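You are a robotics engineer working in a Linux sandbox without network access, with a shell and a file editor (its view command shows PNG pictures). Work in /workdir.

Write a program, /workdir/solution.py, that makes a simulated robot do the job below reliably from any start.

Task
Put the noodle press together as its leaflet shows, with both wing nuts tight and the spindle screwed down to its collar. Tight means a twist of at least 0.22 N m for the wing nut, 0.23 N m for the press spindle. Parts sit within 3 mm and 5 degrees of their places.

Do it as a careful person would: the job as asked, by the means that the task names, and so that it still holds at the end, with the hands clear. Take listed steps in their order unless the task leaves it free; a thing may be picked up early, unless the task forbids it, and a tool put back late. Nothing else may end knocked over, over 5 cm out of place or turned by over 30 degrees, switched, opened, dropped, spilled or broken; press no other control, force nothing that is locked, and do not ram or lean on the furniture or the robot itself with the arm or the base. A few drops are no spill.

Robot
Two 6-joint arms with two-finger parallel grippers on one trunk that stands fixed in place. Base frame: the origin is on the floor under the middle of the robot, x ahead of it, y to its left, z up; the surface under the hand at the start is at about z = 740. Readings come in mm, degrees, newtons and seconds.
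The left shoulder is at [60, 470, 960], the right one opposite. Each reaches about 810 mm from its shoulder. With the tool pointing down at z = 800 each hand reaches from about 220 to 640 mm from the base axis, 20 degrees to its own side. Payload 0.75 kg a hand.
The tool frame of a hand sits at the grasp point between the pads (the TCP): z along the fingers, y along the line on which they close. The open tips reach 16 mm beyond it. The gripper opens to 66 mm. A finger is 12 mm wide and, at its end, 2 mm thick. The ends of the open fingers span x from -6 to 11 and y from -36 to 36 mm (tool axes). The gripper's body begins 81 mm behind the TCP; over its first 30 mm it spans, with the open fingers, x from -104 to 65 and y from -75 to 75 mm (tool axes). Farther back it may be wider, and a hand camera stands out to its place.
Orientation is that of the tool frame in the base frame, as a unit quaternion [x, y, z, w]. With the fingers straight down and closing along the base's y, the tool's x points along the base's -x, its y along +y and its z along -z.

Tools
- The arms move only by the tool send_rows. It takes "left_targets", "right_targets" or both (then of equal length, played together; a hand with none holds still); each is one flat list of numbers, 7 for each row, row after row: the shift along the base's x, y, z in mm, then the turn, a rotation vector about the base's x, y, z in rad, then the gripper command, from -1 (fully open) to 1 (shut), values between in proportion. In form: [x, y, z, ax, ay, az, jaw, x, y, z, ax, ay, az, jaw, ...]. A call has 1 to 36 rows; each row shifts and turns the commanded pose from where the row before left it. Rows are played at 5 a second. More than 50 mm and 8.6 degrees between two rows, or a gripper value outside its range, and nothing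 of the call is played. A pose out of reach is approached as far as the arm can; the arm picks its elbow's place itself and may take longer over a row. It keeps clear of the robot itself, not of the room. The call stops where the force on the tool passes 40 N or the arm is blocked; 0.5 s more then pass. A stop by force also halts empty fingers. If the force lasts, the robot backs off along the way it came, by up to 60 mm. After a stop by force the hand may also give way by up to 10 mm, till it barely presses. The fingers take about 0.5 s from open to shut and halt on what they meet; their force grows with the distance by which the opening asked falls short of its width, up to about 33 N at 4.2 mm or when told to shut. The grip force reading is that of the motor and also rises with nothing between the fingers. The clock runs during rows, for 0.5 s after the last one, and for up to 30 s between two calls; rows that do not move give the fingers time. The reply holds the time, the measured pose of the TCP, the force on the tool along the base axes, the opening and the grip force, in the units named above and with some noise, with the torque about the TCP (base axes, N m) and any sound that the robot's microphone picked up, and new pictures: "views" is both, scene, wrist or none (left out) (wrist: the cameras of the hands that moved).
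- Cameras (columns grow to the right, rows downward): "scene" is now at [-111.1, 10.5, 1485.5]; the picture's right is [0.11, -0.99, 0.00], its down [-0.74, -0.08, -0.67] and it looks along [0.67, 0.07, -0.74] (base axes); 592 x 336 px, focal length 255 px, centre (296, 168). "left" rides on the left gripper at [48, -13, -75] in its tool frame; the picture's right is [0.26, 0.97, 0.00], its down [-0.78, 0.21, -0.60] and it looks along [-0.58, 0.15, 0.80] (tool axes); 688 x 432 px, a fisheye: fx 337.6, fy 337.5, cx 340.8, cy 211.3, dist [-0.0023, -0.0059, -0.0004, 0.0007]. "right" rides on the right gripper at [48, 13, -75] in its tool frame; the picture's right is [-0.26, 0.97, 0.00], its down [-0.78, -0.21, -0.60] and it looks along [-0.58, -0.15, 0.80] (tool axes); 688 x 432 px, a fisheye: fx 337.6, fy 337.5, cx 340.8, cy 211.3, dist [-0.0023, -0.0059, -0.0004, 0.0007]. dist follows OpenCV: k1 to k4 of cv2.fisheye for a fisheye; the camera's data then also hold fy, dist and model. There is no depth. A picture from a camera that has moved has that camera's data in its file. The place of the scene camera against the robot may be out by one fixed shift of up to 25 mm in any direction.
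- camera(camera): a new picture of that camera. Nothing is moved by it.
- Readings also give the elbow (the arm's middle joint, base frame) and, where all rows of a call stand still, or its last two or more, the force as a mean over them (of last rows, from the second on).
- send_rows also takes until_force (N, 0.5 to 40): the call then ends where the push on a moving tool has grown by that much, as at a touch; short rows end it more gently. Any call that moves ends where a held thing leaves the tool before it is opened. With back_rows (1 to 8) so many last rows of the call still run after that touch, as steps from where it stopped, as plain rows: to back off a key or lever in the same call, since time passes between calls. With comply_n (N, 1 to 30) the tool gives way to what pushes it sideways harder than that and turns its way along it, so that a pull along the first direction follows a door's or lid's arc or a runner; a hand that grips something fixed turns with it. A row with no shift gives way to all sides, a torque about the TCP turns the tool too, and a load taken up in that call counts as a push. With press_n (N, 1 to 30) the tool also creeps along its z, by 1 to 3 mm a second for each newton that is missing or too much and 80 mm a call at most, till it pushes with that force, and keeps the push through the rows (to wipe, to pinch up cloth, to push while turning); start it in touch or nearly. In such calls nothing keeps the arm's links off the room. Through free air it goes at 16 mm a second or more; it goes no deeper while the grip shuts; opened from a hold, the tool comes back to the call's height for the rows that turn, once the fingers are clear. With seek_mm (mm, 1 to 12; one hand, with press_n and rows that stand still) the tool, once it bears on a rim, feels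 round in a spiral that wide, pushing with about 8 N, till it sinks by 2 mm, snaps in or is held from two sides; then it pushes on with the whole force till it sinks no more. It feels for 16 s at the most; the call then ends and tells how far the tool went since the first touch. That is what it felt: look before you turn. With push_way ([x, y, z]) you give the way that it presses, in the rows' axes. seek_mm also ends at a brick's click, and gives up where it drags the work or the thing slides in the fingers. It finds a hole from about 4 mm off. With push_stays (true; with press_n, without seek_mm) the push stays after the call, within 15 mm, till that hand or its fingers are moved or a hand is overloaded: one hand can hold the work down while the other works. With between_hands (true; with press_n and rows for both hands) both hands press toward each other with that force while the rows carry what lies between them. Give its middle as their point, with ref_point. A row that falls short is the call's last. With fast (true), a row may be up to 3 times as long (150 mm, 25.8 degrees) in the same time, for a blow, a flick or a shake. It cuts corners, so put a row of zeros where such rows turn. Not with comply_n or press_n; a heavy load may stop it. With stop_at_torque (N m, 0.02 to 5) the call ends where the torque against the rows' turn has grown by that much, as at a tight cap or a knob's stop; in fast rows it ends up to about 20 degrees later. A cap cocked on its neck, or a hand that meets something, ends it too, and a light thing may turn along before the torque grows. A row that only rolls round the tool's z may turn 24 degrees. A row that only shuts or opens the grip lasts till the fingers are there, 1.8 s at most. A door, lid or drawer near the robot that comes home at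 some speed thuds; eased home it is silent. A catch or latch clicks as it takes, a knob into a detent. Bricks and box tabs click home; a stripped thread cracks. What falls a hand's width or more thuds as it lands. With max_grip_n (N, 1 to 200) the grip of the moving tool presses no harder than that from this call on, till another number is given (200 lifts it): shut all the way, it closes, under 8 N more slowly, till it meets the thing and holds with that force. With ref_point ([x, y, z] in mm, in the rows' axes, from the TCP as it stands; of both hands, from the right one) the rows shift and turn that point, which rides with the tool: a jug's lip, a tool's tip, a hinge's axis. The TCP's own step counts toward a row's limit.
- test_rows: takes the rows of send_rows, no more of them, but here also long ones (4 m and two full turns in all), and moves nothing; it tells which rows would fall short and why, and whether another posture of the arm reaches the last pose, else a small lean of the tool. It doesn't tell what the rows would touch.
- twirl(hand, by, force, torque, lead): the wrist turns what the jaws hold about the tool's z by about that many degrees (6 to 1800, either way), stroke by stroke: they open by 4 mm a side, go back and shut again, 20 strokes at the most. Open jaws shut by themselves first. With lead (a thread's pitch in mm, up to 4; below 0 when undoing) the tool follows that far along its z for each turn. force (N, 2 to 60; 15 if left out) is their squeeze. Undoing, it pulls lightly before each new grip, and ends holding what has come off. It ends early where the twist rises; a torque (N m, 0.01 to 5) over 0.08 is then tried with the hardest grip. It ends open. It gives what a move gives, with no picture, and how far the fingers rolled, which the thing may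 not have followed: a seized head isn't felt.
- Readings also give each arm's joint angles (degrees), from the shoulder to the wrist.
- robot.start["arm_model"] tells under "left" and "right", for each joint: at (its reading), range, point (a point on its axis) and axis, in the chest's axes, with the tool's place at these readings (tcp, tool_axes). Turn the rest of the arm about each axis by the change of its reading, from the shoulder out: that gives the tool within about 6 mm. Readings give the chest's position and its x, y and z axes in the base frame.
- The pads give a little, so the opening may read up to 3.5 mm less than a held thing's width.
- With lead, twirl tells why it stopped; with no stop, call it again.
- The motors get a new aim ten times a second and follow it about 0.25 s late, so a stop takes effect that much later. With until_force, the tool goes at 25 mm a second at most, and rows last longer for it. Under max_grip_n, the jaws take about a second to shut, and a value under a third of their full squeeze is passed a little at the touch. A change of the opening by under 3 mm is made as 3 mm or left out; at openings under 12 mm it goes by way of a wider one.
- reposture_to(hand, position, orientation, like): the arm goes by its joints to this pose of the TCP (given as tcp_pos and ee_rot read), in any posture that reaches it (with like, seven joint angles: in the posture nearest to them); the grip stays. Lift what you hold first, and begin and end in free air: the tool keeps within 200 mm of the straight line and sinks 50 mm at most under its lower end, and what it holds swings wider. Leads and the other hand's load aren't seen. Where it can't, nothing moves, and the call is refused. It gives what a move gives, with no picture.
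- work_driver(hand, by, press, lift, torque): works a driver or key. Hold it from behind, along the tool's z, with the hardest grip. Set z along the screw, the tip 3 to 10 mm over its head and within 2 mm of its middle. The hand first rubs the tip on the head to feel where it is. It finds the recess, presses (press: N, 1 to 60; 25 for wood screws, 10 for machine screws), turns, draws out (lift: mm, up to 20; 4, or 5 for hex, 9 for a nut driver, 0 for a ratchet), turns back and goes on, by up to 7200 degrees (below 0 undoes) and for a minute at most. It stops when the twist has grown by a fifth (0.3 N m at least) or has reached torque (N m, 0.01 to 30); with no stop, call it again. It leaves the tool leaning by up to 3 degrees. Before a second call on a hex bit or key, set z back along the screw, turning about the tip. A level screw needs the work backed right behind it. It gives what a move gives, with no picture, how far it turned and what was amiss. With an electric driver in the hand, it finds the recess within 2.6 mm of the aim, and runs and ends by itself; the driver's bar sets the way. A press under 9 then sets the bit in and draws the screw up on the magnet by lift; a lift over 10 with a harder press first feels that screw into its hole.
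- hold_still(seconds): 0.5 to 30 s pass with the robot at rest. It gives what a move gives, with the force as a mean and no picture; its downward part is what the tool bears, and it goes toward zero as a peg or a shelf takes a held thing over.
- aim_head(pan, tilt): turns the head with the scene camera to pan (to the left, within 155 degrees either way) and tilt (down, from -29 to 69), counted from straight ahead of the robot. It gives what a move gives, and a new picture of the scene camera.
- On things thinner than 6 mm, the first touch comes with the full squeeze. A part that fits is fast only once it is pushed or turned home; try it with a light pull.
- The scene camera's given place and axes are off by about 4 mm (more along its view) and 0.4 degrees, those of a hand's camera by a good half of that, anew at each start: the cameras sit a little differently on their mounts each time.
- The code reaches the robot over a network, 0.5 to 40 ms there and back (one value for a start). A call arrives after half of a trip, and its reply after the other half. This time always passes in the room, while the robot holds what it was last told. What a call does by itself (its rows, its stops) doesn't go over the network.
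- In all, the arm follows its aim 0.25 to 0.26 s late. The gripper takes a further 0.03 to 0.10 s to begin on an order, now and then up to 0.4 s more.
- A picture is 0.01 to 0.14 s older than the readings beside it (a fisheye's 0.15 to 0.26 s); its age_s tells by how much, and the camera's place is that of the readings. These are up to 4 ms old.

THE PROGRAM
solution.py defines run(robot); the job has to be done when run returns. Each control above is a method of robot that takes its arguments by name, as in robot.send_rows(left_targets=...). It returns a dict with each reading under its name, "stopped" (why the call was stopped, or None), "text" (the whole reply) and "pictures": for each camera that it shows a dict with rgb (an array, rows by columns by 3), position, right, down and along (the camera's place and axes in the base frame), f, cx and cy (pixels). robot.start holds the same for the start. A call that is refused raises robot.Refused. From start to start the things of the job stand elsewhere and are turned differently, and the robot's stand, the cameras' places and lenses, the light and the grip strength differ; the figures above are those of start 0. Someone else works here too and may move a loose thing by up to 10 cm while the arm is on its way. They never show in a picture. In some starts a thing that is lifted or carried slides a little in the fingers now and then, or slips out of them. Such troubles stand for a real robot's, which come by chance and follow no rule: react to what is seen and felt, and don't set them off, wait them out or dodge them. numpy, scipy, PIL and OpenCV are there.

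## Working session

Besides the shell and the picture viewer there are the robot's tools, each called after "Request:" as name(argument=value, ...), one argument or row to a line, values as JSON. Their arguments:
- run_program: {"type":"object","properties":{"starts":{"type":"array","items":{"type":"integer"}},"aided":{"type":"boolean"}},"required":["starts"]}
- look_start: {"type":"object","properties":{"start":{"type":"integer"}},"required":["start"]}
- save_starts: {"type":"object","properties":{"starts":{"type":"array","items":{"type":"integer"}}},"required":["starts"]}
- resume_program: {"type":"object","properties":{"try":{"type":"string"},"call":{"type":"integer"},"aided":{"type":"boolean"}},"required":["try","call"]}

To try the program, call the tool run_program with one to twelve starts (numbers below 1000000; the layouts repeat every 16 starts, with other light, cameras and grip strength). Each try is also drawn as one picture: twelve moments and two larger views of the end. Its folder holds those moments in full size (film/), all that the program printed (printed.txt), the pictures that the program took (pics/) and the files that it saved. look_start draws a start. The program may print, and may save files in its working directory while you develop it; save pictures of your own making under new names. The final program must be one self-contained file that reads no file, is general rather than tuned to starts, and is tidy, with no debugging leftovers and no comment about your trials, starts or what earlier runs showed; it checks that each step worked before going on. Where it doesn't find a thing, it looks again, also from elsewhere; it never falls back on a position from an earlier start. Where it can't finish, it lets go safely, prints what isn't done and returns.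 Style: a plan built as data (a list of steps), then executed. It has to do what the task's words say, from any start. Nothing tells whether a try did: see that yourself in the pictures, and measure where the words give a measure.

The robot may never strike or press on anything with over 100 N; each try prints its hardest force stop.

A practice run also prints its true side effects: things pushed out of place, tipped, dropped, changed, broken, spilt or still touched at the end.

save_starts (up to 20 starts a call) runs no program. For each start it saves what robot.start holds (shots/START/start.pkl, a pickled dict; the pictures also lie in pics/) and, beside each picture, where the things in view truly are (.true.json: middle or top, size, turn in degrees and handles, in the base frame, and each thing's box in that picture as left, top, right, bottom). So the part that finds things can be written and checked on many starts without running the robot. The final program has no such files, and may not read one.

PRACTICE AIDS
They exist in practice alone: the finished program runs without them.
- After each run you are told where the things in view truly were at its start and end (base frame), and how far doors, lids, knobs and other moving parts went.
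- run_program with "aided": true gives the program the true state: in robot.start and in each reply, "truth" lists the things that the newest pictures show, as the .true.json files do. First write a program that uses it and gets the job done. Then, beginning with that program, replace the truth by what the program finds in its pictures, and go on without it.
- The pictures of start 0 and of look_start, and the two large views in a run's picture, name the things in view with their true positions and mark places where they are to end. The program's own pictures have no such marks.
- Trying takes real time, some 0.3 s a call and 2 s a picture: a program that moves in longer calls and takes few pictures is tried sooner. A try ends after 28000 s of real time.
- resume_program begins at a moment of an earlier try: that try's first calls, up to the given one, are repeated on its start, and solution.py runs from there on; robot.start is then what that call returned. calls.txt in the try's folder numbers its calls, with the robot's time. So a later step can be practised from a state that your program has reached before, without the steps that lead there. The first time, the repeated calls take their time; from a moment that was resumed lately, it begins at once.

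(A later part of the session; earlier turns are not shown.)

```bash
cd /workdir && cat src/d_vision.py src/e_arm.py src/f_belief.py
```

```text
# -------------------------------------------------------------------- vision
def ramp(x, low, high):
    return np.clip((x - low) / (high - low), 0, 1)


def sample(image, uv):
    """The image's values at an array of (column, row) places."""
    flat = np.ascontiguousarray(uv.reshape(-1, uv.shape[-2], 2), np.float32)
    values = cv2.remap(image, flat, None, cv2.INTER_LINEAR, borderMode=cv2.BORDER_REPLICATE)
    return values.reshape(uv.shape[:-1] + image.shape[2:])


def edge_field(rgb):
    """Edge strength (0 to 1) times the cosine and sine of twice the edge's angle."""
    gx, gy = (cv2.Sobel(rgb, cv2.CV_32F, *order, scale=1 / 8) for order in ((1, 0), (0, 1)))
    xx, yy, xy = (gx * gx).mean(2), (gy * gy).mean(2), (gx * gy).mean(2)
    field = cv2.GaussianBlur(np.dstack([xx - yy, 2 * xy]), (0, 0), 0.8)
    return field / (cv2.GaussianBlur(xx + yy, (0, 0), 0.8)[..., None] + 25)


class View:
    """A picture, its lens, and the pose of its camera."""

    def __init__(self, picture):
        self.rgb = cv2.GaussianBlur(np.asarray(picture["rgb"], np.float32), (0, 0), 0.6)
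        self.size = np.array(self.rgb.shape[1::-1])
        self.focal = np.array([picture["f"], picture.get("fy", picture["f"])], float)
        self.middle = np.array([picture["cx"], picture["cy"]], float)
        self.dist = picture["dist"] if picture.get("model") == "fisheye" else None
        axes = np.array([picture["right"], picture["down"], picture["along"]]).T
        self.pose = pose(picture["position"], Rotation.from_matrix(axes).as_matrix())
        self.blockers = []  # (shape, pose, margin) of robot parts in the picture
        self._cache = {}

    def _bend(self, theta):
        t = theta * theta
        return 1 + t * (self.dist[0] + t * (self.dist[1] + t * (self.dist[2] + t * self.dist[3])))

    def project(self, points):
        p = (points - self.pose[:3, 3]) @ self.pose[:3, :3]
        if self.dist is None:
            return p[..., :2] / np.maximum(p[..., 2:], 1e-3) * self.focal + self.middle
        r = np.hypot(p[..., 0], p[..., 1]) + 1e-9
        theta = np.arctan2(r, p[..., 2])
        return p[..., :2] * (theta * self._bend(np.minimum(theta, 1.4)) / r)[..., None] * self.focal + self.middle

    def rays(self, uv):
        xy = (uv - self.middle) / self.focal
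        if self.dist is None:
            return unit(np.c_[xy, np.ones(len(xy))]) @ self.pose[:3, :3].T
        theta = bent = np.linalg.norm(xy, axis=1)
        for _ in range(3):
            theta = bent / self._bend(theta)
        return np.c_[unit(xy) * np.sin(theta)[:, None], np.cos(theta)] @ self.pose[:3, :3].T

    def inside(self, uv, border=4):
        ok = np.all((uv > border) & (uv < self.size - 1 - border), -1)
        return ok if self.dist is None else ok & (np.linalg.norm(uv - self.middle, axis=-1) < 1.02 * self.focal[0] - border)

    def likeness(self):
        """For each pixel and each colour of the kit, how well they agree (0 to 1)."""
        if "likeness" not in self._cache:
            coarse = self.rgb[::4, ::4].reshape(-1, 3)
            level = coarse.mean(1)
            plain = coarse[(level > 60) & (level < 225) & (np.ptp(coarse, axis=1) < 0.25 * level)]
            cast = np.median(plain / plain.mean(1, keepdims=True), 0) if len(plain) > 200 else np.ones(3)
            r, g, b = cv2.split(cv2.GaussianBlur(self.rgb, (0, 0), 0.7) / cast.astype(np.float32))
            level = np.maximum(r, g) + 20
            red = ramp((r - np.maximum(g, b)) / level, 0.15, 0.3) * ramp((g - b) / (np.abs(r - b) + 1), 0.45, 0.3)
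            yellow = ramp((np.minimum(r, g) - b) / level, 0.12, 0.25) * (1 - red)
            grey = 1 - np.maximum(red, yellow)
            black = ramp(np.maximum(r, g), 110, 55)
            white = grey * ramp(np.minimum(r, b), 70, 150)
            self._cache["likeness"] = np.dstack([np.ones_like(r), grey, red, yellow, black, white]).astype(np.float32)
        return self._cache["likeness"]

    def fields(self, blur):
        """Blurred maps for the coarse search: edge direction, and the slopes of redness and yellowness."""
        if blur not in self._cache:
            if "edges" not in self._cache:
                self._cache["edges"] = edge_field(self.rgb)
            edges = cv2.GaussianBlur(self._cache["edges"], (0, 0), blur) * np.float32(0.7 * np.hypot(blur, 1.5))
            edges /= np.maximum(np.linalg.norm(edges, axis=2, keepdims=True), 1)
            maps = [edges]
            for colour in (RED, YELLOW):
                soft = cv2.GaussianBlur(self.likeness()[..., colour], (0, 0), blur) * np.float32(2.5 * blur / 8)
                maps.append(np.dstack([cv2.Sobel(soft, cv2.CV_32F, 1, 0), cv2.Sobel(soft, cv2.CV_32F, 0, 1)]))
            self._cache[blur] = maps
        return self._cache[blur]

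    def cast(self, bodies, rays):
        """Distance to, and colour of, the first of the (shape, pose) bodies along each ray."""
        depth, colour = np.full(len(rays), np.inf), np.zeros(len(rays), int)
        for shape, T, *margin in bodies:
            t, c = shape.cast(apply(inv(T), self.pose[:3, 3]), rays @ T[:3, :3], *margin)
            colour, depth = np.where(t < depth, c, colour), np.minimum(t, depth)
        return depth, colour


class Edges:
    """The edges of some bodies that a view should show."""

    def __init__(self, view, bodies, others=(), step=3.0):
        self.view = view
        eye = view.pose[:3, 3]
        rows = []
        for k, (shape, T) in enumerate(bodies):
            s = shape.edges_from(apply(inv(T), eye))
            rows.append(np.c_[apply(T, s[:, :3]), s[:, 3:6] @ T[:3, :3].T, s[:, [6, 14, 15]], np.full(len(s), k)])
        s = np.vstack(rows)
        uv = view.project(s[:, :3])
        along = (view.project(s[:, :3] + 0.1 * s[:, 3:6]) - uv) * 10
        pixels = np.minimum(np.linalg.norm(along, axis=1) * s[:, 6], step) * view.inside(uv)
        keep = np.flatnonzero(np.diff(np.floor(np.cumsum(pixels) / step + 1e-6), prepend=0) > 0)
        s, uv, normal = s[keep], uv[keep], unit(along[keep])[:, ::-1] * (1, -1)
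        solid = [*bodies, *others]
        depth = np.linalg.norm(s[:, :3] - eye, axis=1)
        seen = view.cast(solid + view.blockers, unit(s[:, :3] - eye))[0] > depth - 0.3
        s, self.uv, self.normal = s[seen], uv[seen], normal[seen]
        self.points, self.weight, self.tag, self.body = s[:, :3], s[:, 7], s[:, 8].astype(int), s[:, 9].astype(int)
        beside = np.vstack([self.uv - 2 * self.normal, self.uv + 2 * self.normal])
        self.sides = view.cast(solid, view.rays(beside))[1].reshape(2, -1)

    def __len__(self):
        return len(self.points)

    def motion(self, frame):
        """Pixels that each sample moves for a small twist of the bodies in that frame (n x 2 x 6)."""
        axes = frame[:3, :3].T
        moves = [np.broadcast_to(a, self.points.shape) for a in axes]
        moves += [np.cross(a, self.points - frame[:3, 3]) for a in axes]
        steps = np.array([0.01] * 3 + [1e-4] * 3)[:, None, None]
        return ((self.view.project(self.points + np.array(moves) * steps) - self.uv) / steps).transpose(1, 2, 0)

    def coarse_scores(self, shifts, blur):
        """How well the edges match for each of many sets of pixel shifts (m x n x 2)."""
        edges, *slopes = self.view.fields(blur)
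        uv = self.uv + shifts
        nx, ny = self.normal.T
        score = np.sum(sample(edges, uv) * np.c_[nx * nx - ny * ny, 2 * nx * ny].astype(np.float32), 2) @ self.weight
        for colour, slope in zip((RED, YELLOW), slopes):
            rise = (self.sides[1] == colour) * 1.0 - (self.sides[0] == colour)
            k = np.flatnonzero(rise)
            if len(k):
                score += 1.5 * np.sum(sample(slope, uv[:, k]) * self.normal[k], 2) @ (rise * self.weight)[k]
        return score

    def match(self, reach):
        """For each sample, the offset along its normal to the likeliest edge, and that edge's quality (0 to 1)."""
        n = int(np.ceil(reach)) + 3
        offsets = np.arange(-n, n + 1)
        line = self.uv[:, None] + offsets[None, :, None] * self.normal[:, None]
        sideways = self.normal[:, None, ::-1] * (1.5, -1.5)
        left, middle, right = (sample(self.view.rgb, line + k * sideways) for k in (-1, 0, 1))
        colours = (left + middle + right) / 3
        across = np.sqrt(np.mean(np.gradient(colours, axis=1) ** 2, 2))
        along = np.sqrt(np.mean((right - left) ** 2, 2)) / 3
        quality = across ** 2 / (across ** 2 + 12 + 3 * along ** 2)
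        rows, columns = np.arange(len(self))[:, None], np.arange(len(offsets))
        pixel = np.clip(np.rint(line), 0, self.view.size - 1).astype(int)
        likeness = self.view.likeness()[pixel[..., 1], pixel[..., 0]]
        for side, shift in ((0, -2), (1, 2)):
            there, mine, other = np.clip(columns + shift, 0, 2 * n), self.sides[side][:, None], self.sides[1 - side][:, None]
            agrees = likeness[rows, there, mine]
            outline = (mine != other) & ((other == RED) | (other == YELLOW))
            quality *= (0.25 + 0.75 * agrees) * (1 - 0.6 * outline * likeness[rows, there, other])
        peak = np.zeros(across.shape, bool)
        peak[:, 1:-1] = (across[:, 1:-1] >= across[:, :-2]) & (across[:, 1:-1] > across[:, 2:])
        best = np.argmax(quality * peak * across ** 0.15 * np.exp(-0.5 * (offsets / reach) ** 2), 1).clip(1, 2 * n - 1)
        rows = rows[:, 0]
        a, b, c = across[rows, best - 1], across[rows, best], across[rows, best + 1]
        offset = offsets[best] + np.clip(0.5 * (a - c) / np.minimum(a - 2 * b + c, -1e-6), -0.5, 0.5)
        return offset, (quality * peak)[rows, best]


class Fit:
    """Bodies, moved together so that their edges lie on those of one or more views.

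    The motion is twist(spread @ z) in the given frame, with z standard normal beforehand.
    """
    PIXEL_NOISE = 1.5  # well over a sample's own scatter: neighbours share their errors

    def __init__(self, views, bodies, frame, spread, others=(), z=None):
        self.views, self.bodies, self.frame, self.spread, self.others = views, bodies, frame, spread, others
        self.z = np.zeros(spread.shape[1]) if z is None else z
        self.information = np.zeros((len(self.z),) * 2)
        self.support = self.expected = 0.0
        self.hits = np.zeros((0, 4))

    @property
    def motion(self):
        return self.frame @ twist(self.spread @ self.z) @ inv(self.frame)

    @property
    def pose(self):
        return self.motion @ self.bodies[0][1]

    @property
    def share(self):
        """The share of the expected edges that were found."""
        return self.support / (self.expected + 5)

    def edges(self, step=3.0):
        motion = self.motion
        bodies = [(shape, motion @ T) for shape, T in self.bodies]
        found = [Edges(view, bodies, self.others, step) for view in self.views]
        frame = pose(apply(motion, self.frame[:3, 3]), self.frame[:3, :3])
        return [(e, e.motion(frame) @ self.spread) for e in found if len(e)]

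    def refine(self, reaches=(4, 2.5, 1.5)):
        for reach in reaches:
            found = self.edges()
            if not found:
                break
            slope = np.vstack([np.einsum("nk,nkj->nj", e.normal, J) for e, J in found])
            offset, quality = np.hstack([e.match(reach) for e, _ in found])
            weight, body, tag = np.hstack([(e.weight, e.body, e.tag) for e, _ in found])
            change = np.zeros(len(self.z))
            for scale in reach * np.array([1, 0.7, 0.5, 0.4, 0.4]):
                miss = offset - slope @ change
                w = weight * quality / (1 + (miss / scale) ** 2) ** 2 / self.PIXEL_NOISE ** 2
                self.information = slope.T @ (w[:, None] * slope)
                change = np.linalg.solve(self.information + np.eye(len(change)), slope.T @ (w * offset) - self.z)
            self.z = self.z + change
            good = quality * np.exp(-0.5 * (offset - slope @ change) ** 2)
            self.hits = np.c_[good, weight, body, tag]
            self.support, self.expected = good @ weight, weight.sum()
        return self

    def search(self, tries=3):
        """Looks over the whole spread, coarse to fine, and refines the best few places."""
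        found = self.edges()
        if not found:
            return self
        count = sum(len(e) for e, _ in found)
        found = self.edges(3.0 * max(1, count / 220)) or found
        slope = np.vstack([np.einsum("nk,nkj->nj", e.normal, J) for e, J in found])
        metric = slope.T @ slope / len(slope)
        pixels = np.sqrt(np.trace(metric))
        if pixels < 2:
            return self.refine()
        blurs = [b for b in (8, 4, 2) if b <= max(2, pixels / 2.5)]
        random = np.random.default_rng(0)

        def scores(dz, blur):
            total = sum(e.coarse_scores(np.tensordot(dz, J, (1, 2)), blur) for e, J in found)
            return total / len(slope) - 0.004 * np.sum((self.z + dz) ** 2, 1)

        def distinct(dz, score, apart, most):
            chosen = []
            for _ in range(most):
                chosen.append(dz[np.argmax(score)])
                gap = dz - chosen[-1]
                score = np.where(np.sum(gap @ metric * gap, 1) < apart ** 2, -np.inf, score)
                if not np.isfinite(score.max()):
                    break
            return chosen

        dz = 1.3 * random.standard_normal((2000, len(self.z)))
        dz[0] = 0
        seeds = distinct(dz, scores(dz, blurs[0]), 1.2 * blurs[0], tries + 3)
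        for blur in blurs:
            local = np.linalg.cholesky(np.linalg.inv(np.eye(len(self.z)) + 2 * metric / blur ** 2))
            best = []
            for seed in seeds:
                for width in (1.2, 0.6):
                    dz = seed + width * random.standard_normal((120, len(self.z))) @ local.T
                    score = scores(dz, blur)
                    seed = dz[np.argsort(score)[-8:]].mean(0)
                best.append((seed, score.max()))
            seeds = distinct(np.array([b[0] for b in best]), np.array([b[1] for b in best]), blur, len(best))
        fits = [Fit(self.views, self.bodies, self.frame, self.spread, self.others, self.z + seed).refine()
                for seed in seeds[:tries]]
        return max(fits, key=lambda f: f.support - 0.3 * f.expected - 0.5 * f.z @ f.z)

    def covariance(self):
        """Of the twist in the frame."""
        return self.spread @ np.linalg.inv(self.information + np.eye(len(self.z))) @ self.spread.T


def spread_of(mm, degrees):
    """A spread with these standard deviations along and about the three axes."""
    sizes = np.r_[np.broadcast_to(mm, 3), np.radians(np.broadcast_to(degrees, 3))]
    return np.diag(sizes)[:, sizes > 0]


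# ---------------------------------------------------------------- kinematics
HANDS = ("left", "right")
UPPER_ARM, FOREARM, TOOL = np.array([59.5, 0, 300.0]), 300.0, 199.8
JOINT_LOW = np.radians([-175, -104, 2, -175, -105, -175])
JOINT_HIGH = np.radians([175, 70, 178, 175, 126, 175])


def shoulder(hand):
    return np.array([60, 470 if hand == "left" else -470, 960.0])


def turns(axis, angles):
    """Rotation matrices about a base axis (1 for y, 2 for z)."""
    i, j = (axis + 1) % 3, (axis + 2) % 3
    R = np.zeros(np.shape(angles) + (3, 3))
    R[..., axis, axis] = 1
    R[..., i, i] = R[..., j, j] = np.cos(angles)
    R[..., j, i] = np.sin(angles)
    R[..., i, j] = -R[..., j, i]
    return R


def links(hand, q):
    """Poses of the forearm (at the elbow) and of the tool, for joints q (... x 6, rad, base frame's sense)."""
    q = np.asarray(q)
    upper = turns(2, q[..., 0]) @ turns(1, q[..., 1])
    fore = upper @ turns(1, q[..., 2]) @ turns(2, q[..., 3])
    forearm, tool = np.zeros((2,) + q.shape[:-1] + (4, 4))
    forearm[..., :3, :3], forearm[..., :3, 3] = fore, shoulder(hand) + upper @ UPPER_ARM
    tool[..., :3, :3] = fore @ turns(1, q[..., 4]) @ turns(2, q[..., 5])
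    tool[..., :3, 3] = forearm[..., :3, 3] + FOREARM * fore[..., 2] + TOOL * tool[..., :3, 2]
    forearm[..., 3, 3] = tool[..., 3, 3] = 1
    return forearm, tool


def forward(hand, q):
    return links(hand, q)[1]


def inverse(hand, T, flipped=False):
    """Joints for tool poses T, with the wrist bent either way. Out of reach, the elbow comes out straight."""
    w = T[..., :3, 3] - TOOL * T[..., :3, 2] - shoulder(hand)
    out, up = np.hypot(w[..., 0], w[..., 1]), w[..., 2]
    length, crank = np.linalg.norm(UPPER_ARM), np.arctan2(UPPER_ARM[0], UPPER_ARM[2])
    bend = np.arccos(np.clip((out ** 2 + up ** 2 - length ** 2 - FOREARM ** 2) / (2 * length * FOREARM), -1, 1))
    q0 = np.arctan2(w[..., 1], w[..., 0])
    q1 = np.arctan2(out, up) - np.arctan2(FOREARM * np.sin(bend), length + FOREARM * np.cos(bend)) - crank
    q2 = bend + crank
    R = np.swapaxes(turns(2, q0) @ turns(1, q1 + q2), -1, -2) @ T[..., :3, :3]
    s = np.where(flipped, -1, 1)
    return np.stack([q0, q1, q2, np.arctan2(s * R[..., 1, 2], s * R[..., 0, 2]), s * np.arccos(np.clip(R[..., 2, 2], -1, 1)),
                     np.arctan2(s * R[..., 2, 1], -s * R[..., 2, 0])], -1)


def difference(A, B):
    """The shift and turn, in base axes, from pose B to pose A."""
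    return np.r_[A[:3, 3] - B[:3, 3], rotvec(A[:3, :3] @ B[:3, :3].T)]


def jacobian(hand, q):
    moved = forward(hand, q + 1e-4 * np.eye(6))
    here = forward(hand, q)
    return np.array([difference(T, here) for T in moved]).T / 1e-4


def read_joints(hand, reply):
    """The joint readings, made finer by the reading of the tool's pose."""
    q = np.radians(np.array(reply[hand + "_joint angles"])[[0, 1, 3, 4, 5, 6]])
    q *= [1, 1, 1, 1, 1, 1] if hand == "right" else [-1, 1, 1, -1, 1, -1]
    read = pose(reply[hand + "_tcp_pos"], Rotation.from_quat(reply[hand + "_ee_rot"]).as_matrix())
    weight = np.r_[[1 / 0.1] * 3, [1 / 0.0007] * 3]
    J = weight[:, None] * jacobian(hand, q)
    return q + np.linalg.solve(J.T @ J + np.eye(6) / 0.0005 ** 2, J.T @ (weight * difference(read, forward(hand, q))))


# --------------------------------------------------------------- calibration
class Belief:
    """A Kalman filter over all that the readings get wrong, in a frame that is tied to the press.

    For each arm: joint offsets, where its shoulder is, how its camera sits, the play at the tool,
    and how the held part sits in the fingers. And the place of the scene camera.
    """
    PLAY = np.r_[[0.8] * 3, np.radians([0.25] * 3)]

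    def __init__(self, press_doubt):
        names = [(hand, what) for hand in HANDS for what in ("joints", "shoulder", "mount", "play", "grip")]
        self.at = {name: slice(6 * k, 6 * k + 6) for k, name in enumerate(names + [("scene", "mount")])}
        self.x = np.zeros(6 * len(self.at))
        sizes = {"joints": np.radians([2.0] * 6), "shoulder": np.r_[[8] * 3, np.radians([0.4] * 3)],
                 "mount": np.r_[[1.5] * 3, np.radians([0.25] * 3)], "play": self.PLAY, "grip": np.full(6, 1e-3)}
        sizes = [sizes[what] for _, what in names] + [np.r_[[12] * 3, np.radians([0.4] * 3)]]
        self.P = np.diag(np.concatenate(sizes) ** 2)
        shared = np.zeros((len(self.x), 6))
        for hand in HANDS:
            shared[self.at[hand, "shoulder"]] = adjoint(pose(-shoulder(hand)))
        self.P += shared @ press_doubt @ shared.T
        self.grips = {hand: np.eye(4) for hand in HANDS}

    def part(self, owner, what, x=None):
        return (self.x if x is None else x)[self.at[owner, what]]

    def stand(self, hand, x=None):
        """The motion from an arm's own base frame to the world."""
        return pose(shoulder(hand)) @ twist(self.part(hand, "shoulder", x)) @ pose(-shoulder(hand))

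    def links(self, hand, q, x=None):
        forearm, tool = links(hand, q + self.part(hand, "joints", x))
        stand = self.stand(hand, x)
        return stand @ forearm, stand @ tool @ twist(self.part(hand, "play", x))

    def tool(self, hand, q, x=None):
        return self.links(hand, q, x)[1]

    def joints(self, hand, T, flipped):
        """The joint readings at which the tool is truly at T."""
        own = inv(self.stand(hand)) @ T @ inv(twist(self.part(hand, "play")))
        return inverse(hand, own, flipped) - self.part(hand, "joints")

    def grip(self, hand, x=None):
        """The held part's pose in the tool frame."""
        return twist(self.part(hand, "grip", x)) @ self.grips[hand]

    def take(self, hand, grip, spread):
        at = self.at[hand, "grip"]
        self.grips[hand], self.x[at] = grip, 0
        self.P[at, :] = self.P[:, at] = 0
        self.loosen(hand, "grip", spread)

    def loosen(self, owner, what, spread):
        at = self.at[owner, what]
        self.P[at, at] += spread @ spread.T + 1e-12 * np.eye(6)

    def moved(self, hand, radians):
        """The play changes as the arm moves."""
        at, kept = self.at[hand, "play"], np.exp(-0.02 - radians / 0.4)
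        self.x[at] *= kept
        self.P[at, :] *= kept
        self.P[:, at] *= kept
        self.loosen(hand, "play", np.diag(self.PLAY * np.sqrt(1 - kept ** 2)))

    def slopes(self, function):
        """How the pose function(x) twists, in its own frame, with each number of the state."""
        back = inv(function(self.x))
        return np.array([untwist(back @ function(self.x + step)) for step in 1e-5 * np.eye(len(self.x))]).T / 1e-5

    def doubt(self, function):
        H = self.slopes(function)
        return H @ self.P @ H.T

    def observe(self, function, measure):
        """Takes in a measurement of the pose function(x). measure(spread) gives a Fit in that pose's frame, or None."""
        H = self.slopes(function)
        prior = H @ self.P @ H.T + np.diag(np.r_[[0.12] * 3, np.radians([0.04] * 3)] ** 2)
        fit = measure(np.linalg.cholesky(prior))
        if fit is not None:
            gain = self.P @ H.T @ np.linalg.inv(prior)
            self.x = self.x + gain @ fit.spread @ fit.z
            self.P = self.P - gain @ (prior - fit.covariance()) @ gain.T
            self.P = (self.P + self.P.T) / 2
        return fit
```

```bash
cd /workdir && cat dev.py devv.py exp/lib0.py t5.py lay.py; python3 lay.py
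```

```text
# dev helpers: load all src modules into one namespace
import glob,pickle,json,sys,os,time
def load(upto='zz'):
    g={}
    for f in sorted(glob.glob('/workdir/src/*.py')):
        if os.path.basename(f)[:len(upto)]<=upto: exec(compile(open(f).read(),f,'exec'),g)
    g['np'].set_printoptions(precision=2,suppress=True,linewidth=180)
    return g
import dev,pickle,time; G=dev.load(); globals().update(G)
def toolpose(r,h): return pose(r[h+'_tcp_pos'],Rotation.from_quat(r[h+'_ee_rot']).as_matrix())
def mkview(r,h):
    v=View(r['pictures'][h]); v.hand=h; v.read=v.pose.copy(); v.r=r
    if h!='scene':
        v.tool=toolpose(r,h); v.mount=inv(v.tool)@v.pose; v.w=r[h+'_gripper_width']; setpose(v,v.pose)
    return v
def setpose(v,T):
    v.pose=T
    if v.hand!='scene': v.blockers=[(FINGERS[s],T@inv(v.mount)@pose(s*Y*v.w/2),2.5) for s in(1,-1)]
def truth_bodies(things,K=None):
    K=K or KIT; out={}
    for t in things:
        n={'press base':'base','noodle press board':'board','drying stand':'stand','press spindle':'spindle','spacer sleeve':'sleeve','cradle plate':'cradle','cross bar':'bar','noodle die':'die','press barrel':'barrel','piston':'piston','wing nut':'nut'}.get(t['name'])
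        if not n: continue
        c=np.array(t['centre']); yaw=t['yaw']; h=t['size'][2]
        if n in('base','board','stand','cradle','bar'): yaw+=90
        R=rot(Z,yaw)@rot(X,t['tilt'])
        T=pose(c,R)@pose((0,0,-h/2 if n!='board' else 6))
        if t['tilt']==0 and n!='board': T[2,3]=t['foot_top_z'][0]
        k=n
        while k in out: k+="'"
        out[k]=(K[n],T)
    return out
def draw(v,bodies,others=(),sc=2,box=None,gam=1):
    im=np.clip(v.rgb,0,255)[...,::-1]
    im=cv2.resize(((im/255)**gam*255).astype('uint8'),None,fx=sc,fy=sc,interpolation=cv2.INTER_CUBIC)
    e=Edges(v,bodies,others)
    if len(e):
        off,q=e.match(1.5)
        for p,o,qq in zip(e.uv,off,q):
            cv2.circle(im,tuple(int(x) for x in np.rint((p+0.5)*sc-0.5)),1,(0,255,0) if qq*np.exp(-o*o/2)>0.3 else (255,0,255),-1)
    if isinstance(box,str) and len(e):
        c=(e.uv.min(0)+e.uv.max(0))/2; r=np.ptp(e.uv,axis=0).max()/2+12; box=np.r_[np.maximum(c-r,0),c+r].astype(int)
    if box is not None and not isinstance(box,str): im=im[int(box[1]*sc):int(box[3]*sc),int(box[0]*sc):int(box[2]*sc)]
    return im if v.hand=='scene' else im[::-1,::-1].copy()
def sheet(ims,cols,size,out='pics/a.png',labels=None):
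    r=[]
    for i,a in enumerate(ims):
        k=min(size[0]/a.shape[1],size[1]/a.shape[0]); a=cv2.resize(a,(min(size[0],int(a.shape[1]*k)),min(size[1],int(a.shape[0]*k))),interpolation=cv2.INTER_AREA)
        a=np.pad(a,((0,size[1]-a.shape[0]),(0,size[0]-a.shape[1]),(0,0)))
        if labels: cv2.putText(a,str(labels[i]),(3,14),0,0.45,(0,255,255),1)
        r.append(a)
    while len(r)%cols: r.append(0*r[0])
    cv2.imwrite('/workdir/'+out,np.vstack([np.hstack(r[i:i+cols]) for i in range(0,len(r),cols)]))
import numpy as np, pickle, time
from scipy.spatial.transform import Rotation as Rot
np.set_printoptions(precision=1,suppress=True,linewidth=200)
DOWN=Rot.from_quat([0,1,0,0])
def ori(yaw,pitch,roll=0): return Rot.from_euler('z',yaw,degrees=True)*Rot.from_euler('y',-pitch,degrees=True)*DOWN*Rot.from_euler('z',roll,degrees=True)
class B:
    def __init__(s,robot):
        s.r=robot; s.last=robot.start; s.log=[]
        s.cmd={h:s.pose(h) for h in('left','right')}
        s.jaw={'left':-1,'right':-1}
    def pose(s,h): return np.array(s.last[h+'_tcp_pos']),Rot.from_quat(s.last[h+'_ee_rot'])
    def send(s,h,rows,**k):
        s.last=s.r.send_rows(**{h+'_targets':[float(x) for x in rows]},**k)
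        if s.last.get('pictures'): s.log.append(s.last)
        return s.last
    def go(s,h,p,R,views='wrist',jaw=None,v=35,**k):
        if jaw is None: jaw=s.jaw[h]
        s.jaw[h]=jaw
        p0,R0=s.cmd[h]
        d=np.array(p)-p0; rv=(R*R0.inv()).as_rotvec()
        n=int(max(1,np.ceil(np.linalg.norm(d)/v),np.ceil(np.linalg.norm(rv)/0.12)))
        s.send(h,[*(d/n),*(rv/n),jaw]*n+[0,0,0,0,0,0,jaw]*2,views=views,**k)
        s.cmd[h]=(np.array(p,float),R)
        p1,R1=s.pose(h)
        short='reach' in s.last['text']
        print(h,np.round(p),'err',p1-p,np.degrees((R1*R.inv()).as_rotvec()),s.last['stopped'],'F',s.last[h+'_contact_force'],'SHORT' if short else '')
        if short or s.last['stopped']: s.cmd[h]=s.pose(h)
    def save(s): pickle.dump(s.log,open('log.pkl','wb'))
from devv import *
L=pickle.load(open('runs/003_start8/log.pkl','rb'))+pickle.load(open('runs/004_start8/log.pkl','rb'))
_,P,_=pickle.load(open('t2.pkl','rb')); bodies=[(KIT[k.strip("'")],T) for k,T in P.items()]
B=Belief(np.eye(6)*1e-9); keep={}
for i,r in enumerate(L):
    for h in r['pictures']:
        v=mkview(r,h); q=read_joints(h,r); B.moved(h,1)
        own=inv(forward(h,q))@v.read
        cam=lambda x:B.tool(h,q,x)@own@twist(B.part(h,'mount',x))
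        setpose(v,cam(B.x)); F=pose(P['base'][:3,3]); before=v.pose
        if len(Edges(v,bodies))>150:
            f=B.observe(lambda x:inv(cam(x))@F,lambda S:Fit([v],bodies,F,S).search())
            setpose(v,cam(B.x)); d=untwist(inv(before)@v.pose)
            print(i,h[0],'share %.2f z %.1f'%(f.share,np.linalg.norm(f.z)),d[:3].round(1),np.degrees(d[3:]).round(2))
        keep[i]=(v,h,q,own,r)
for h in HANDS: print(h,np.degrees(B.part(h,'joints')),B.part(h,'shoulder'),B.part(h,'mount'))
ims=[]
for i in (19,20,21,24,25):
    v,h,q,own,r=keep[i]; o='left' if h=='right' else 'right'
    B.x[B.at[h,'play']]=0;B.x[B.at[o,'play']]=0
    setpose(v,B.tool(h,q)@own@twist(B.part(h,'mount'))); T=B.tool(o,read_joints(o,r))
    e=Edges(v,[(PALM,T)]); c=e.uv.mean(0); box=np.r_[np.maximum(c-85,0),c+85]
    ims.append(draw(v,[(PALM,T)],sc=3,box=box,gam=0.5))
sheet(ims,3,(510,510))
import json,pickle
for s in range(16):
    seen={}
    for c in ['scene','left','right']:
        for t in json.load(open(f'shots/{s}/pics/000_{c}.true.json'))['things']:
            seen[(t['name'],tuple(t.get('centre',[])))]=t
    st=pickle.load(open(f'shots/{s}/start.pkl','rb'))
    print('--',s,st['left_tcp_pos'],st['right_tcp_pos'],st['head pan, tilt'])
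    for k in sorted(seen):
        t=seen[k]
        print('   ',t['name'],[int(x) for x in t.get('centre',[])],[int(x) for x in t.get('size',[])],t.get('yaw'),t.get('tilt'),t.get('foot_top_z'), {a:b for a,b in t.items() if a not in('name','centre','size','yaw','tilt','foot_top_z','box','corners','own_corners','neck','lies_open','top_z')} or '')
-- 0 [381.9, 338.3, 1033.4] [340.0, -92.1, 1008.2] [6.2, 47.9]
    cradle plate [319, 354, 759] [176, 62, 14] -107.0 0 [752.0, 766.0] 
    cross bar [432, 290, 760] [176, 32, 16] -90.0 0 [752.0, 768.0] 
    drying stand [527, -215, 775] [150, 70, 46] -90.0 0 [752.0, 798.0] 
    noodle die [558, 207, 764] [58, 58, 24] 111.0 0 [752.0, 776.0] 
    noodle press board [457, 40, 746] [740, 340, 12] -90.0 0 [740.0, 752.0] 
    piston [487, 434, 769] [41, 41, 58] 5.0 0 [740.0, 798.0] 
    press barrel [493, 360, 789] [49, 49, 75] -16.0 0 [752.0, 827.0] 
    press base [457, 40, 857] [210, 120, 210] -90.0 0 [752.0, 962.0] 
    press spindle [527, -265, 803] [68, 22, 82] 0.0 0 [762.0, 844.0] 
    spacer sleeve [527, -207, 807] [21, 22, 90] -90.0 0 [762.0, 852.0] 
    spacer sleeve [527, -157, 807] [21, 22, 90] -90.0 0 [762.0, 852.0] 
    staff t-shirt [624, 573, 784] [] None None None 
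    wing nut [341, -124, 761] [40, 18, 22] 100.0 90 [752.0, 770.0] 
-- 1 [327.7, 443.1, 1032.7] [285.8, 17.2, 970.8] [16.3, 47.2]
    cradle plate [242, 340, 759] [176, 62, 14] -90.0 0 [752.0, 766.0] 
    cross bar [332, 340, 760] [176, 32, 16] -90.0 0 [752.0, 768.0] 
    drying stand [427, -165, 775] [150, 70, 46] -90.0 0 [752.0, 798.0] 
    noodle die [419, 301, 764] [58, 58, 24] 91.0 0 [752.0, 776.0] 
    noodle press board [357, 90, 746] [740, 340, 12] -90.0 0 [740.0, 752.0] 
    noodle press leaflet [653, 194, 873] [420, 193, 265] -88.0 0 [740.0, 1005.0] 
    piston [467, 412, 781] [41, 41, 58] 126.0 0 [752.0, 810.0] 
    press barrel [331, 516, 765] [49, 49, 75] -6.0 90 [734.0, 795.0] 
    press base [357, 90, 857] [210, 120, 210] -90.0 0 [752.0, 962.0] 
    press spindle [427, -215, 803] [68, 22, 82] 0.0 0 [762.0, 844.0] 
    spacer sleeve [427, -157, 807] [21, 22, 90] -90.0 0 [762.0, 852.0] 
    spacer sleeve [427, -107, 807] [21, 22, 90] -90.0 0 [762.0, 852.0] 
    staff t-shirt [524, 623, 784] [] None None None 
    wing nut [240, -21, 761] [40, 18, 22] 90.0 90 [752.0, 770.0] 
    wing nut [329, -55, 761] [40, 18, 22] 121.0 90 [752.0, 770.0] 
-- 2 [429.9, 363.0, 1032.6] [346.4, -58.5, 1029.5] [5.5, 53.6]
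    cradle plate [342, 290, 759] [176, 62, 14] -90.0 0 [752.0, 766.0] 
    cross bar [432, 290, 760] [176, 32, 16] -90.0 0 [752.0, 768.0] 
    drying stand [527, -215, 775] [150, 70, 46] -90.0 0 [752.0, 798.0] 
    noodle die [578, 184, 764] [58, 58, 24] 144.0 0 [752.0, 776.0] 
    noodle press board [457, 40, 746] [740, 340, 12] -90.0 0 [740.0, 752.0] 
    piston [512, 365, 781] [41, 41, 58] -90.0 0 [752.0, 810.0] 
    press barrel [572, 295, 789] [49, 49, 75] -90.0 0 [752.0, 827.0] 
    press base [457, 40, 857] [210, 120, 210] -90.0 0 [752.0, 962.0] 
    press spindle [527, -265, 803] [68, 22, 82] 0.0 0 [762.0, 844.0] 
    spacer sleeve [527, -207, 807] [21, 22, 90] -90.0 0 [762.0, 852.0] 
    spacer sleeve [527, -157, 807] [21, 22, 90] -90.0 0 [762.0, 852.0] 
    staff t-shirt [624, 572, 784] [] None None None 
    wing nut [292, -44, 760] [40, 18, 22] 84.0 90 [745.0, 776.0] 
    wing nut [589, -24, 760] [40, 18, 22] -71.0 90 [745.0, 776.0] 
-- 3 [370.6, 192.5, 1009.8] [336.5, -103.1, 1024.9] [-5.0, 57.6]
    cradle plate [276, 287, 759] [176, 62, 14] -110.0 0 [752.0, 766.0] 
    cross bar [375, 318, 760] [176, 32, 16] 86.0 0 [752.0, 768.0] 
    drying stand [477, -265, 775] [150, 70, 46] -90.0 0 [752.0, 798.0] 
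    noodle die [256, -68, 764] [58, 58, 24] 1.0 0 [752.0, 776.0] 
    noodle press board [407, -10, 746] [740, 340, 12] -90.0 0 [740.0, 752.0] 
    noodle press leaflet [722, -21, 873] [420, 193, 265] -91.0 0 [740.0, 1005.0] 
    piston [438, 337, 781] [41, 41, 58] 103.0 0 [752.0, 810.0] 
    press barrel [443, 227, 789] [49, 49, 75] -15.0 0 [752.0, 827.0] 
    press base [407, -10, 857] [210, 120, 210] -90.0 0 [752.0, 962.0] 
    press spindle [477, -315, 803] [68, 22, 82] 0.0 0 [762.0, 844.0] 
    spacer sleeve [477, -257, 807] [21, 22, 90] -90.0 0 [762.0, 852.0] 
    spacer sleeve [477, -207, 807] [21, 22, 90] -90.0 0 [762.0, 852.0] 
    wing nut [221, 31, 748] [40, 18, 22] -109.0 124 [734.0, 761.0] 
    wing nut [394, -243, 761] [40, 18, 22] -118.0 90 [752.0, 770.0] 
-- 4 [429.9, 300.4, 1044.5] [346.4, -59.7, 995.7] [15.4, 47.5]
    cradle plate [276, 380, 759] [176, 62, 14] -109.0 0 [752.0, 766.0] 
    cross bar [476, 264, 760] [176, 32, 16] 158.0 0 [752.0, 768.0] 
    drying stand [477, -215, 775] [150, 70, 46] -90.0 0 [752.0, 798.0] 
    noodle die [281, 26, 764] [58, 58, 24] -25.0 0 [752.0, 776.0] 
    noodle press board [407, 40, 746] [740, 340, 12] -90.0 0 [740.0, 752.0] 
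    noodle press leaflet [709, 22, 873] [420, 193, 265] -95.0 0 [740.0, 1005.0] 
    piston [524, 381, 781] [41, 41, 58] 132.0 0 [752.0, 810.0] 
    press barrel [433, 449, 777] [49, 49, 75] -57.0 0 [740.0, 815.0] 
    press base [407, 40, 857] [210, 120, 210] -90.0 0 [752.0, 962.0] 
    press spindle [477, -265, 803] [68, 22, 82] 0.0 0 [762.0, 844.0] 
    spacer sleeve [477, -207, 807] [21, 22, 90] -90.0 0 [762.0, 852.0] 
    spacer sleeve [477, -157, 807] [21, 22, 90] -90.0 0 [762.0, 852.0] 
    staff t-shirt [574, 572, 784] [] None None None 
    wing nut [258, -283, 761] [40, 18, 22] -121.0 90 [752.0, 770.0] 
    wing nut [389, -183, 761] [40, 18, 22] 15.0 90 [752.0, 770.0] 
-- 5 [277.5, 81.2, 1052.1] [311.5, -166.9, 1079.7] [-7.3, 44.9]
    cradle plate [292, 140, 759] [176, 62, 14] -90.0 0 [752.0, 766.0] 
    cross bar [362, 159, 760] [176, 32, 16] -95.0 0 [752.0, 768.0] 
    drying stand [477, -365, 775] [150, 70, 46] -90.0 0 [752.0, 798.0] 
    noodle die [467, 70, 764] [58, 58, 24] -90.0 0 [752.0, 776.0] 
    noodle press board [407, -110, 746] [740, 340, 12] -90.0 0 [740.0, 752.0] 
    piston [430, 303, 769] [41, 41, 58] -20.0 0 [740.0, 798.0] 
    press barrel [526, 224, 789] [49, 49, 75] 179.0 0 [752.0, 827.0] 
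    press base [407, -110, 857] [210, 120, 210] -90.0 0 [752.0, 962.0] 
    press spindle [477, -415, 803] [68, 22, 82] 0.0 0 [762.0, 844.0] 
    spacer sleeve [477, -357, 807] [21, 22, 90] -90.0 0 [762.0, 852.0] 
    spacer sleeve [477, -307, 807] [21, 22, 90] -90.0 0 [762.0, 852.0] 
    wing nut [228, -178, 750] [40, 18, 22] 0.0 90 [734.0, 767.0] 
    wing nut [374, -344, 761] [40, 18, 22] -167.0 90 [752.0, 770.0] 
-- 6 [322.7, 146.0, 1059.7] [415.8, -770.4, 963.3] [-0.4, 52.8]
    cradle plate [392, 190, 759] [176, 62, 14] -90.0 0 [752.0, 766.0] 
    cross bar [482, 190, 760] [176, 32, 16] -90.0 0 [752.0, 768.0] 
    noodle die [638, 237, 764] [58, 58, 24] 146.0 0 [752.0, 776.0] 
    noodle press board [507, -60, 746] [740, 340, 12] -90.0 0 [740.0, 752.0] 
    piston [562, 265, 781] [41, 41, 58] -90.0 0 [752.0, 810.0] 
    press barrel [524, 344, 777] [49, 49, 75] 110.0 0 [740.0, 815.0] 
    press base [507, -60, 857] [210, 120, 210] -90.0 0 [752.0, 962.0] 
    press spindle [577, -365, 803] [68, 22, 82] 0.0 0 [762.0, 844.0] 
    spacer sleeve [577, -307, 807] [21, 22, 90] -90.0 0 [762.0, 852.0] 
    spacer sleeve [577, -257, 807] [21, 22, 90] -90.0 0 [762.0, 852.0] 
    wing nut [648, -251, 761] [40, 18, 22] 172.0 90 [752.0, 770.0] 
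-- 7 [357.5, 216.0, 995.9] [417.9, -764.0, 993.1] [-10.5, 41.1]
    cradle plate [392, 240, 759] [176, 62, 14] -90.0 0 [752.0, 766.0] 
    cross bar [477, 216, 760] [176, 32, 16] 82.0 0 [752.0, 768.0] 
    noodle die [584, 144, 764] [58, 58, 24] 167.0 0 [752.0, 776.0] 
    noodle press board [507, -10, 746] [740, 340, 12] -90.0 0 [740.0, 752.0] 
    piston [548, 274, 781] [41, 41, 58] -177.0 0 [752.0, 810.0] 
    press barrel [617, 234, 789] [49, 49, 75] -153.0 0 [752.0, 827.0] 
    press base [507, -10, 857] [210, 120, 210] -90.0 0 [752.0, 962.0] 
    press spindle [577, -315, 803] [68, 22, 82] 0.0 0 [762.0, 844.0] 
    spacer sleeve [577, -257, 807] [21, 22, 90] -90.0 0 [762.0, 852.0] 
    spacer sleeve [577, -207, 807] [21, 22, 90] -90.0 0 [762.0, 852.0] 
    wing nut [478, -284, 761] [40, 18, 22] 25.0 90 [752.0, 770.0] 
    wing nut [666, -108, 761] [40, 18, 22] 85.0 90 [752.0, 770.0] 
-- 8 [393.9, 136.8, 972.3] [371.5, -189.2, 1010.8] [0.9, 62.7]
    cradle plate [292, 140, 759] [176, 62, 14] -90.0 0 [752.0, 766.0] 
    cross bar [382, 140, 760] [176, 32, 16] -90.0 0 [752.0, 768.0] 
    drying stand [477, -365, 775] [150, 70, 46] -90.0 0 [752.0, 798.0] 
    noodle die [537, 38, 764] [58, 58, 24] -10.0 0 [752.0, 776.0] 
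    noodle press board [407, -110, 746] [740, 340, 12] -90.0 0 [740.0, 752.0] 
    noodle press leaflet [707, -94, 873] [420, 193, 265] -90.0 0 [740.0, 1005.0] 
    piston [477, 240, 781] [41, 41, 58] -105.0 0 [752.0, 810.0] 
    press barrel [484, 134, 789] [49, 49, 75] 24.0 0 [752.0, 827.0] 
    press base [407, -110, 857] [210, 120, 210] -90.0 0 [752.0, 962.0] 
    press spindle [477, -415, 803] [68, 22, 82] 0.0 0 [762.0, 844.0] 
    spacer sleeve [477, -357, 807] [21, 22, 90] -90.0 0 [762.0, 852.0] 
    spacer sleeve [477, -307, 807] [21, 22, 90] -90.0 0 [762.0, 852.0] 
    staff t-shirt [574, 422, 784] [] None None None 
    wing nut [412, -310, 761] [40, 18, 22] -55.0 90 [752.0, 770.0] 
    wing nut [504, -188, 761] [40, 18, 22] -52.0 90 [752.0, 770.0] 
-- 9 [260.4, 128.1, 1089.2] [325.9, -135.3, 993.9] [9.9, 56.4]
    cradle plate [342, 190, 759] [176, 62, 14] -90.0 0 [752.0, 766.0] 
    cross bar [432, 190, 760] [176, 32, 16] -90.0 0 [752.0, 768.0] 
    drying stand [527, -315, 775] [150, 70, 46] -90.0 0 [752.0, 798.0] 
    noodle die [572, -161, 764] [58, 58, 24] -166.0 0 [752.0, 776.0] 
    noodle press board [457, -60, 746] [740, 340, 12] -90.0 0 [740.0, 752.0] 
    piston [495, 200, 781] [41, 41, 58] 9.0 0 [752.0, 810.0] 
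    press barrel [572, 195, 789] [49, 49, 75] -90.0 0 [752.0, 827.0] 
    press base [457, -60, 857] [210, 120, 210] -90.0 0 [752.0, 962.0] 
    press spindle [527, -365, 803] [68, 22, 82] 0.0 0 [762.0, 844.0] 
    spacer sleeve [527, -307, 807] [21, 22, 90] -90.0 0 [762.0, 852.0] 
    spacer sleeve [527, -257, 807] [21, 22, 90] -90.0 0 [762.0, 852.0] 
    wing nut [298, 60, 761] [40, 18, 22] -7.0 90 [752.0, 770.0] 
    wing nut [363, -236, 761] [40, 18, 22] 85.0 90 [752.0, 770.0] 
-- 10 [264.1, 118.9, 1067.0] [329.2, -713.2, 1050.5] [5.0, 52.3]
    cradle plate [390, 265, 759] [176, 62, 14] -91.0 0 [752.0, 766.0] 
    cross bar [482, 190, 760] [176, 32, 16] -90.0 0 [752.0, 768.0] 
    noodle die [633, 8, 764] [58, 58, 24] 62.0 0 [752.0, 776.0] 
    noodle press board [507, -60, 746] [740, 340, 12] -90.0 0 [740.0, 752.0] 
    piston [507, 336, 769] [41, 41, 58] 10.0 0 [740.0, 798.0] 
    press barrel [622, 195, 789] [49, 49, 75] -90.0 0 [752.0, 827.0] 
    press base [507, -60, 857] [210, 120, 210] -90.0 0 [752.0, 962.0] 
    press spindle [577, -365, 803] [68, 22, 82] 0.0 0 [762.0, 844.0] 
    spacer sleeve [577, -307, 807] [21, 22, 90] -90.0 0 [762.0, 852.0] 
    spacer sleeve [577, -257, 807] [21, 22, 90] -90.0 0 [762.0, 852.0] 
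    wing nut [374, -289, 761] [40, 18, 22] 121.0 90 [752.0, 770.0] 
    wing nut [419, -137, 761] [40, 18, 22] -76.0 90 [752.0, 770.0] 
-- 11 [395.9, 348.7, 1074.8] [350.6, -4.7, 970.7] [0.9, 60.6]
    cradle plate [323, 373, 759] [176, 62, 14] 95.0 0 [752.0, 766.0] 
    cross bar [432, 340, 760] [176, 32, 16] -90.0 0 [752.0, 768.0] 
    drying stand [527, -165, 775] [150, 70, 46] -90.0 0 [752.0, 798.0] 
    noodle die [304, 92, 764] [58, 58, 24] -161.0 0 [752.0, 776.0] 
    noodle press board [457, 90, 746] [740, 340, 12] -90.0 0 [740.0, 752.0] 
    noodle press leaflet [757, 39, 873] [420, 193, 265] -86.0 0 [740.0, 1005.0] 
    piston [397, 515, 760] [41, 41, 58] -176.0 91 [734.0, 786.0] 
    press barrel [568, 408, 789] [49, 49, 75] -42.0 0 [752.0, 827.0] 
    press base [457, 90, 857] [210, 120, 210] -90.0 0 [752.0, 962.0] 
    press spindle [527, -215, 803] [68, 22, 82] 0.0 0 [762.0, 844.0] 
    spacer sleeve [527, -157, 807] [21, 22, 90] -90.0 0 [762.0, 852.0] 
    spacer sleeve [527, -107, 807] [21, 22, 90] -90.0 0 [762.0, 852.0] 
    wing nut [281, -47, 750] [40, 18, 22] 60.0 79 [732.0, 768.0] 
    wing nut [427, -45, 761] [40, 18, 22] 176.0 90 [752.0, 770.0] 
-- 12 [335.2, 249.8, 1092.9] [344.8, -68.8, 1032.5] [6.5, 54.0]
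    cradle plate [292, 240, 759] [176, 62, 14] -90.0 0 [752.0, 766.0] 
    cross bar [477, 291, 760] [176, 32, 16] -1.0 0 [752.0, 768.0] 
    drying stand [477, -265, 775] [150, 70, 46] -90.0 0 [752.0, 798.0] 
    noodle die [539, 111, 764] [58, 58, 24] -5.0 0 [752.0, 776.0] 
    noodle press board [407, -10, 746] [740, 340, 12] -90.0 0 [740.0, 752.0] 
    noodle press leaflet [732, -23, 873] [420, 193, 265] -87.0 0 [740.0, 1005.0] 
    piston [437, 424, 760] [41, 41, 58] -4.0 90 [733.0, 788.0] 
    press barrel [452, 218, 789] [49, 49, 75] 53.0 0 [752.0, 827.0] 
    press base [407, -10, 857] [210, 120, 210] -90.0 0 [752.0, 962.0] 
    press spindle [477, -315, 803] [68, 22, 82] 0.0 0 [762.0, 844.0] 
    spacer sleeve [477, -257, 807] [21, 22, 90] -90.0 0 [762.0, 852.0] 
    spacer sleeve [477, -207, 807] [21, 22, 90] -90.0 0 [762.0, 852.0] 
    wing nut [313, -94, 761] [40, 18, 22] -64.0 90 [752.0, 770.0] 
    wing nut [364, -188, 761] [40, 18, 22] -166.0 90 [752.0, 770.0] 
-- 13 [318.8, 334.0, 1010.6] [391.6, -615.2, 965.4] [-4.1, 57.1]
    cradle plate [392, 340, 759] [176, 62, 14] -90.0 0 [752.0, 766.0] 
    cross bar [482, 340, 760] [176, 32, 16] -90.0 0 [752.0, 768.0] 
    noodle die [617, 261, 764] [58, 58, 24] -11.0 0 [752.0, 776.0] 
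    noodle press board [507, 90, 746] [740, 340, 12] -90.0 0 [740.0, 752.0] 
    piston [509, 497, 769] [41, 41, 58] 48.0 0 [740.0, 798.0] 
    press barrel [583, 398, 789] [49, 49, 75] 29.0 0 [752.0, 827.0] 
    press base [507, 90, 857] [210, 120, 210] -90.0 0 [752.0, 962.0] 
    press spindle [577, -215, 803] [68, 22, 82] 0.0 0 [762.0, 844.0] 
    spacer sleeve [577, -157, 807] [21, 22, 90] -90.0 0 [762.0, 852.0] 
    spacer sleeve [577, -107, 807] [21, 22, 90] -90.0 0 [762.0, 852.0] 
    wing nut [348, -55, 761] [40, 18, 22] -55.0 90 [752.0, 770.0] 
-- 14 [344.6, 236.5, 1068.0] [346.3, -57.6, 971.4] [16.9, 41.9]
    cradle plate [385, 322, 759] [176, 62, 14] -85.0 0 [752.0, 766.0] 
    cross bar [554, 266, 760] [176, 32, 16] 81.0 0 [752.0, 768.0] 
    drying stand [577, -265, 775] [150, 70, 46] -90.0 0 [752.0, 798.0] 
    noodle die [326, 77, 760] [58, 58, 24] -17.0 25 [734.0, 786.0] 
    noodle press board [507, -10, 746] [740, 340, 12] -90.0 0 [740.0, 752.0] 
    piston [622, 334, 781] [41, 41, 58] 162.0 0 [752.0, 810.0] 
    press barrel [531, 398, 777] [49, 49, 75] -179.0 0 [740.0, 815.0] 
    press base [507, -10, 857] [210, 120, 210] -90.0 0 [752.0, 962.0] 
    press spindle [577, -315, 803] [68, 22, 82] 0.0 0 [762.0, 844.0] 
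    spacer sleeve [577, -257, 807] [21, 22, 90] -90.0 0 [762.0, 852.0] 
    spacer sleeve [577, -207, 807] [21, 22, 90] -90.0 0 [762.0, 852.0] 
    wing nut [399, -45, 761] [40, 18, 22] -86.0 90 [752.0, 770.0] 
    wing nut [460, -389, 750] [40, 18, 22] 97.0 88 [733.0, 767.0] 
-- 15 [344.5, 314.1, 1007.7] [350.4, -7.0, 970.9] [3.6, 55.2]
    cradle plate [292, 339, 759] [176, 62, 14] -99.0 0 [752.0, 766.0] 
    cross bar [382, 290, 760] [176, 32, 16] -90.0 0 [752.0, 768.0] 
    drying stand [477, -215, 775] [150, 70, 46] -90.0 0 [752.0, 798.0] 
    noodle die [241, 171, 764] [58, 58, 24] -30.0 0 [752.0, 776.0] 
    noodle press board [407, 40, 746] [740, 340, 12] -90.0 0 [740.0, 752.0] 
    noodle press leaflet [730, 10, 873] [420, 193, 265] -101.0 0 [740.0, 1005.0] 
    piston [472, 369, 781] [41, 41, 58] -135.0 0 [752.0, 810.0] 
    press barrel [491, 299, 789] [49, 49, 75] -90.0 0 [752.0, 827.0] 
    press base [407, 40, 857] [210, 120, 210] -90.0 0 [752.0, 962.0] 
    press spindle [477, -265, 803] [68, 22, 82] 0.0 0 [762.0, 844.0] 
    spacer sleeve [477, -207, 807] [21, 22, 90] -90.0 0 [762.0, 852.0] 
    spacer sleeve [477, -157, 807] [21, 22, 90] -90.0 0 [762.0, 852.0] 
    staff t-shirt [574, 572, 784] [] None None None 
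    wing nut [224, -36, 749] [40, 18, 22] 63.0 86 [733.0, 766.0] 
    wing nut [282, 85, 761] [40, 18, 22] 101.0 90 [752.0, 770.0] 
```

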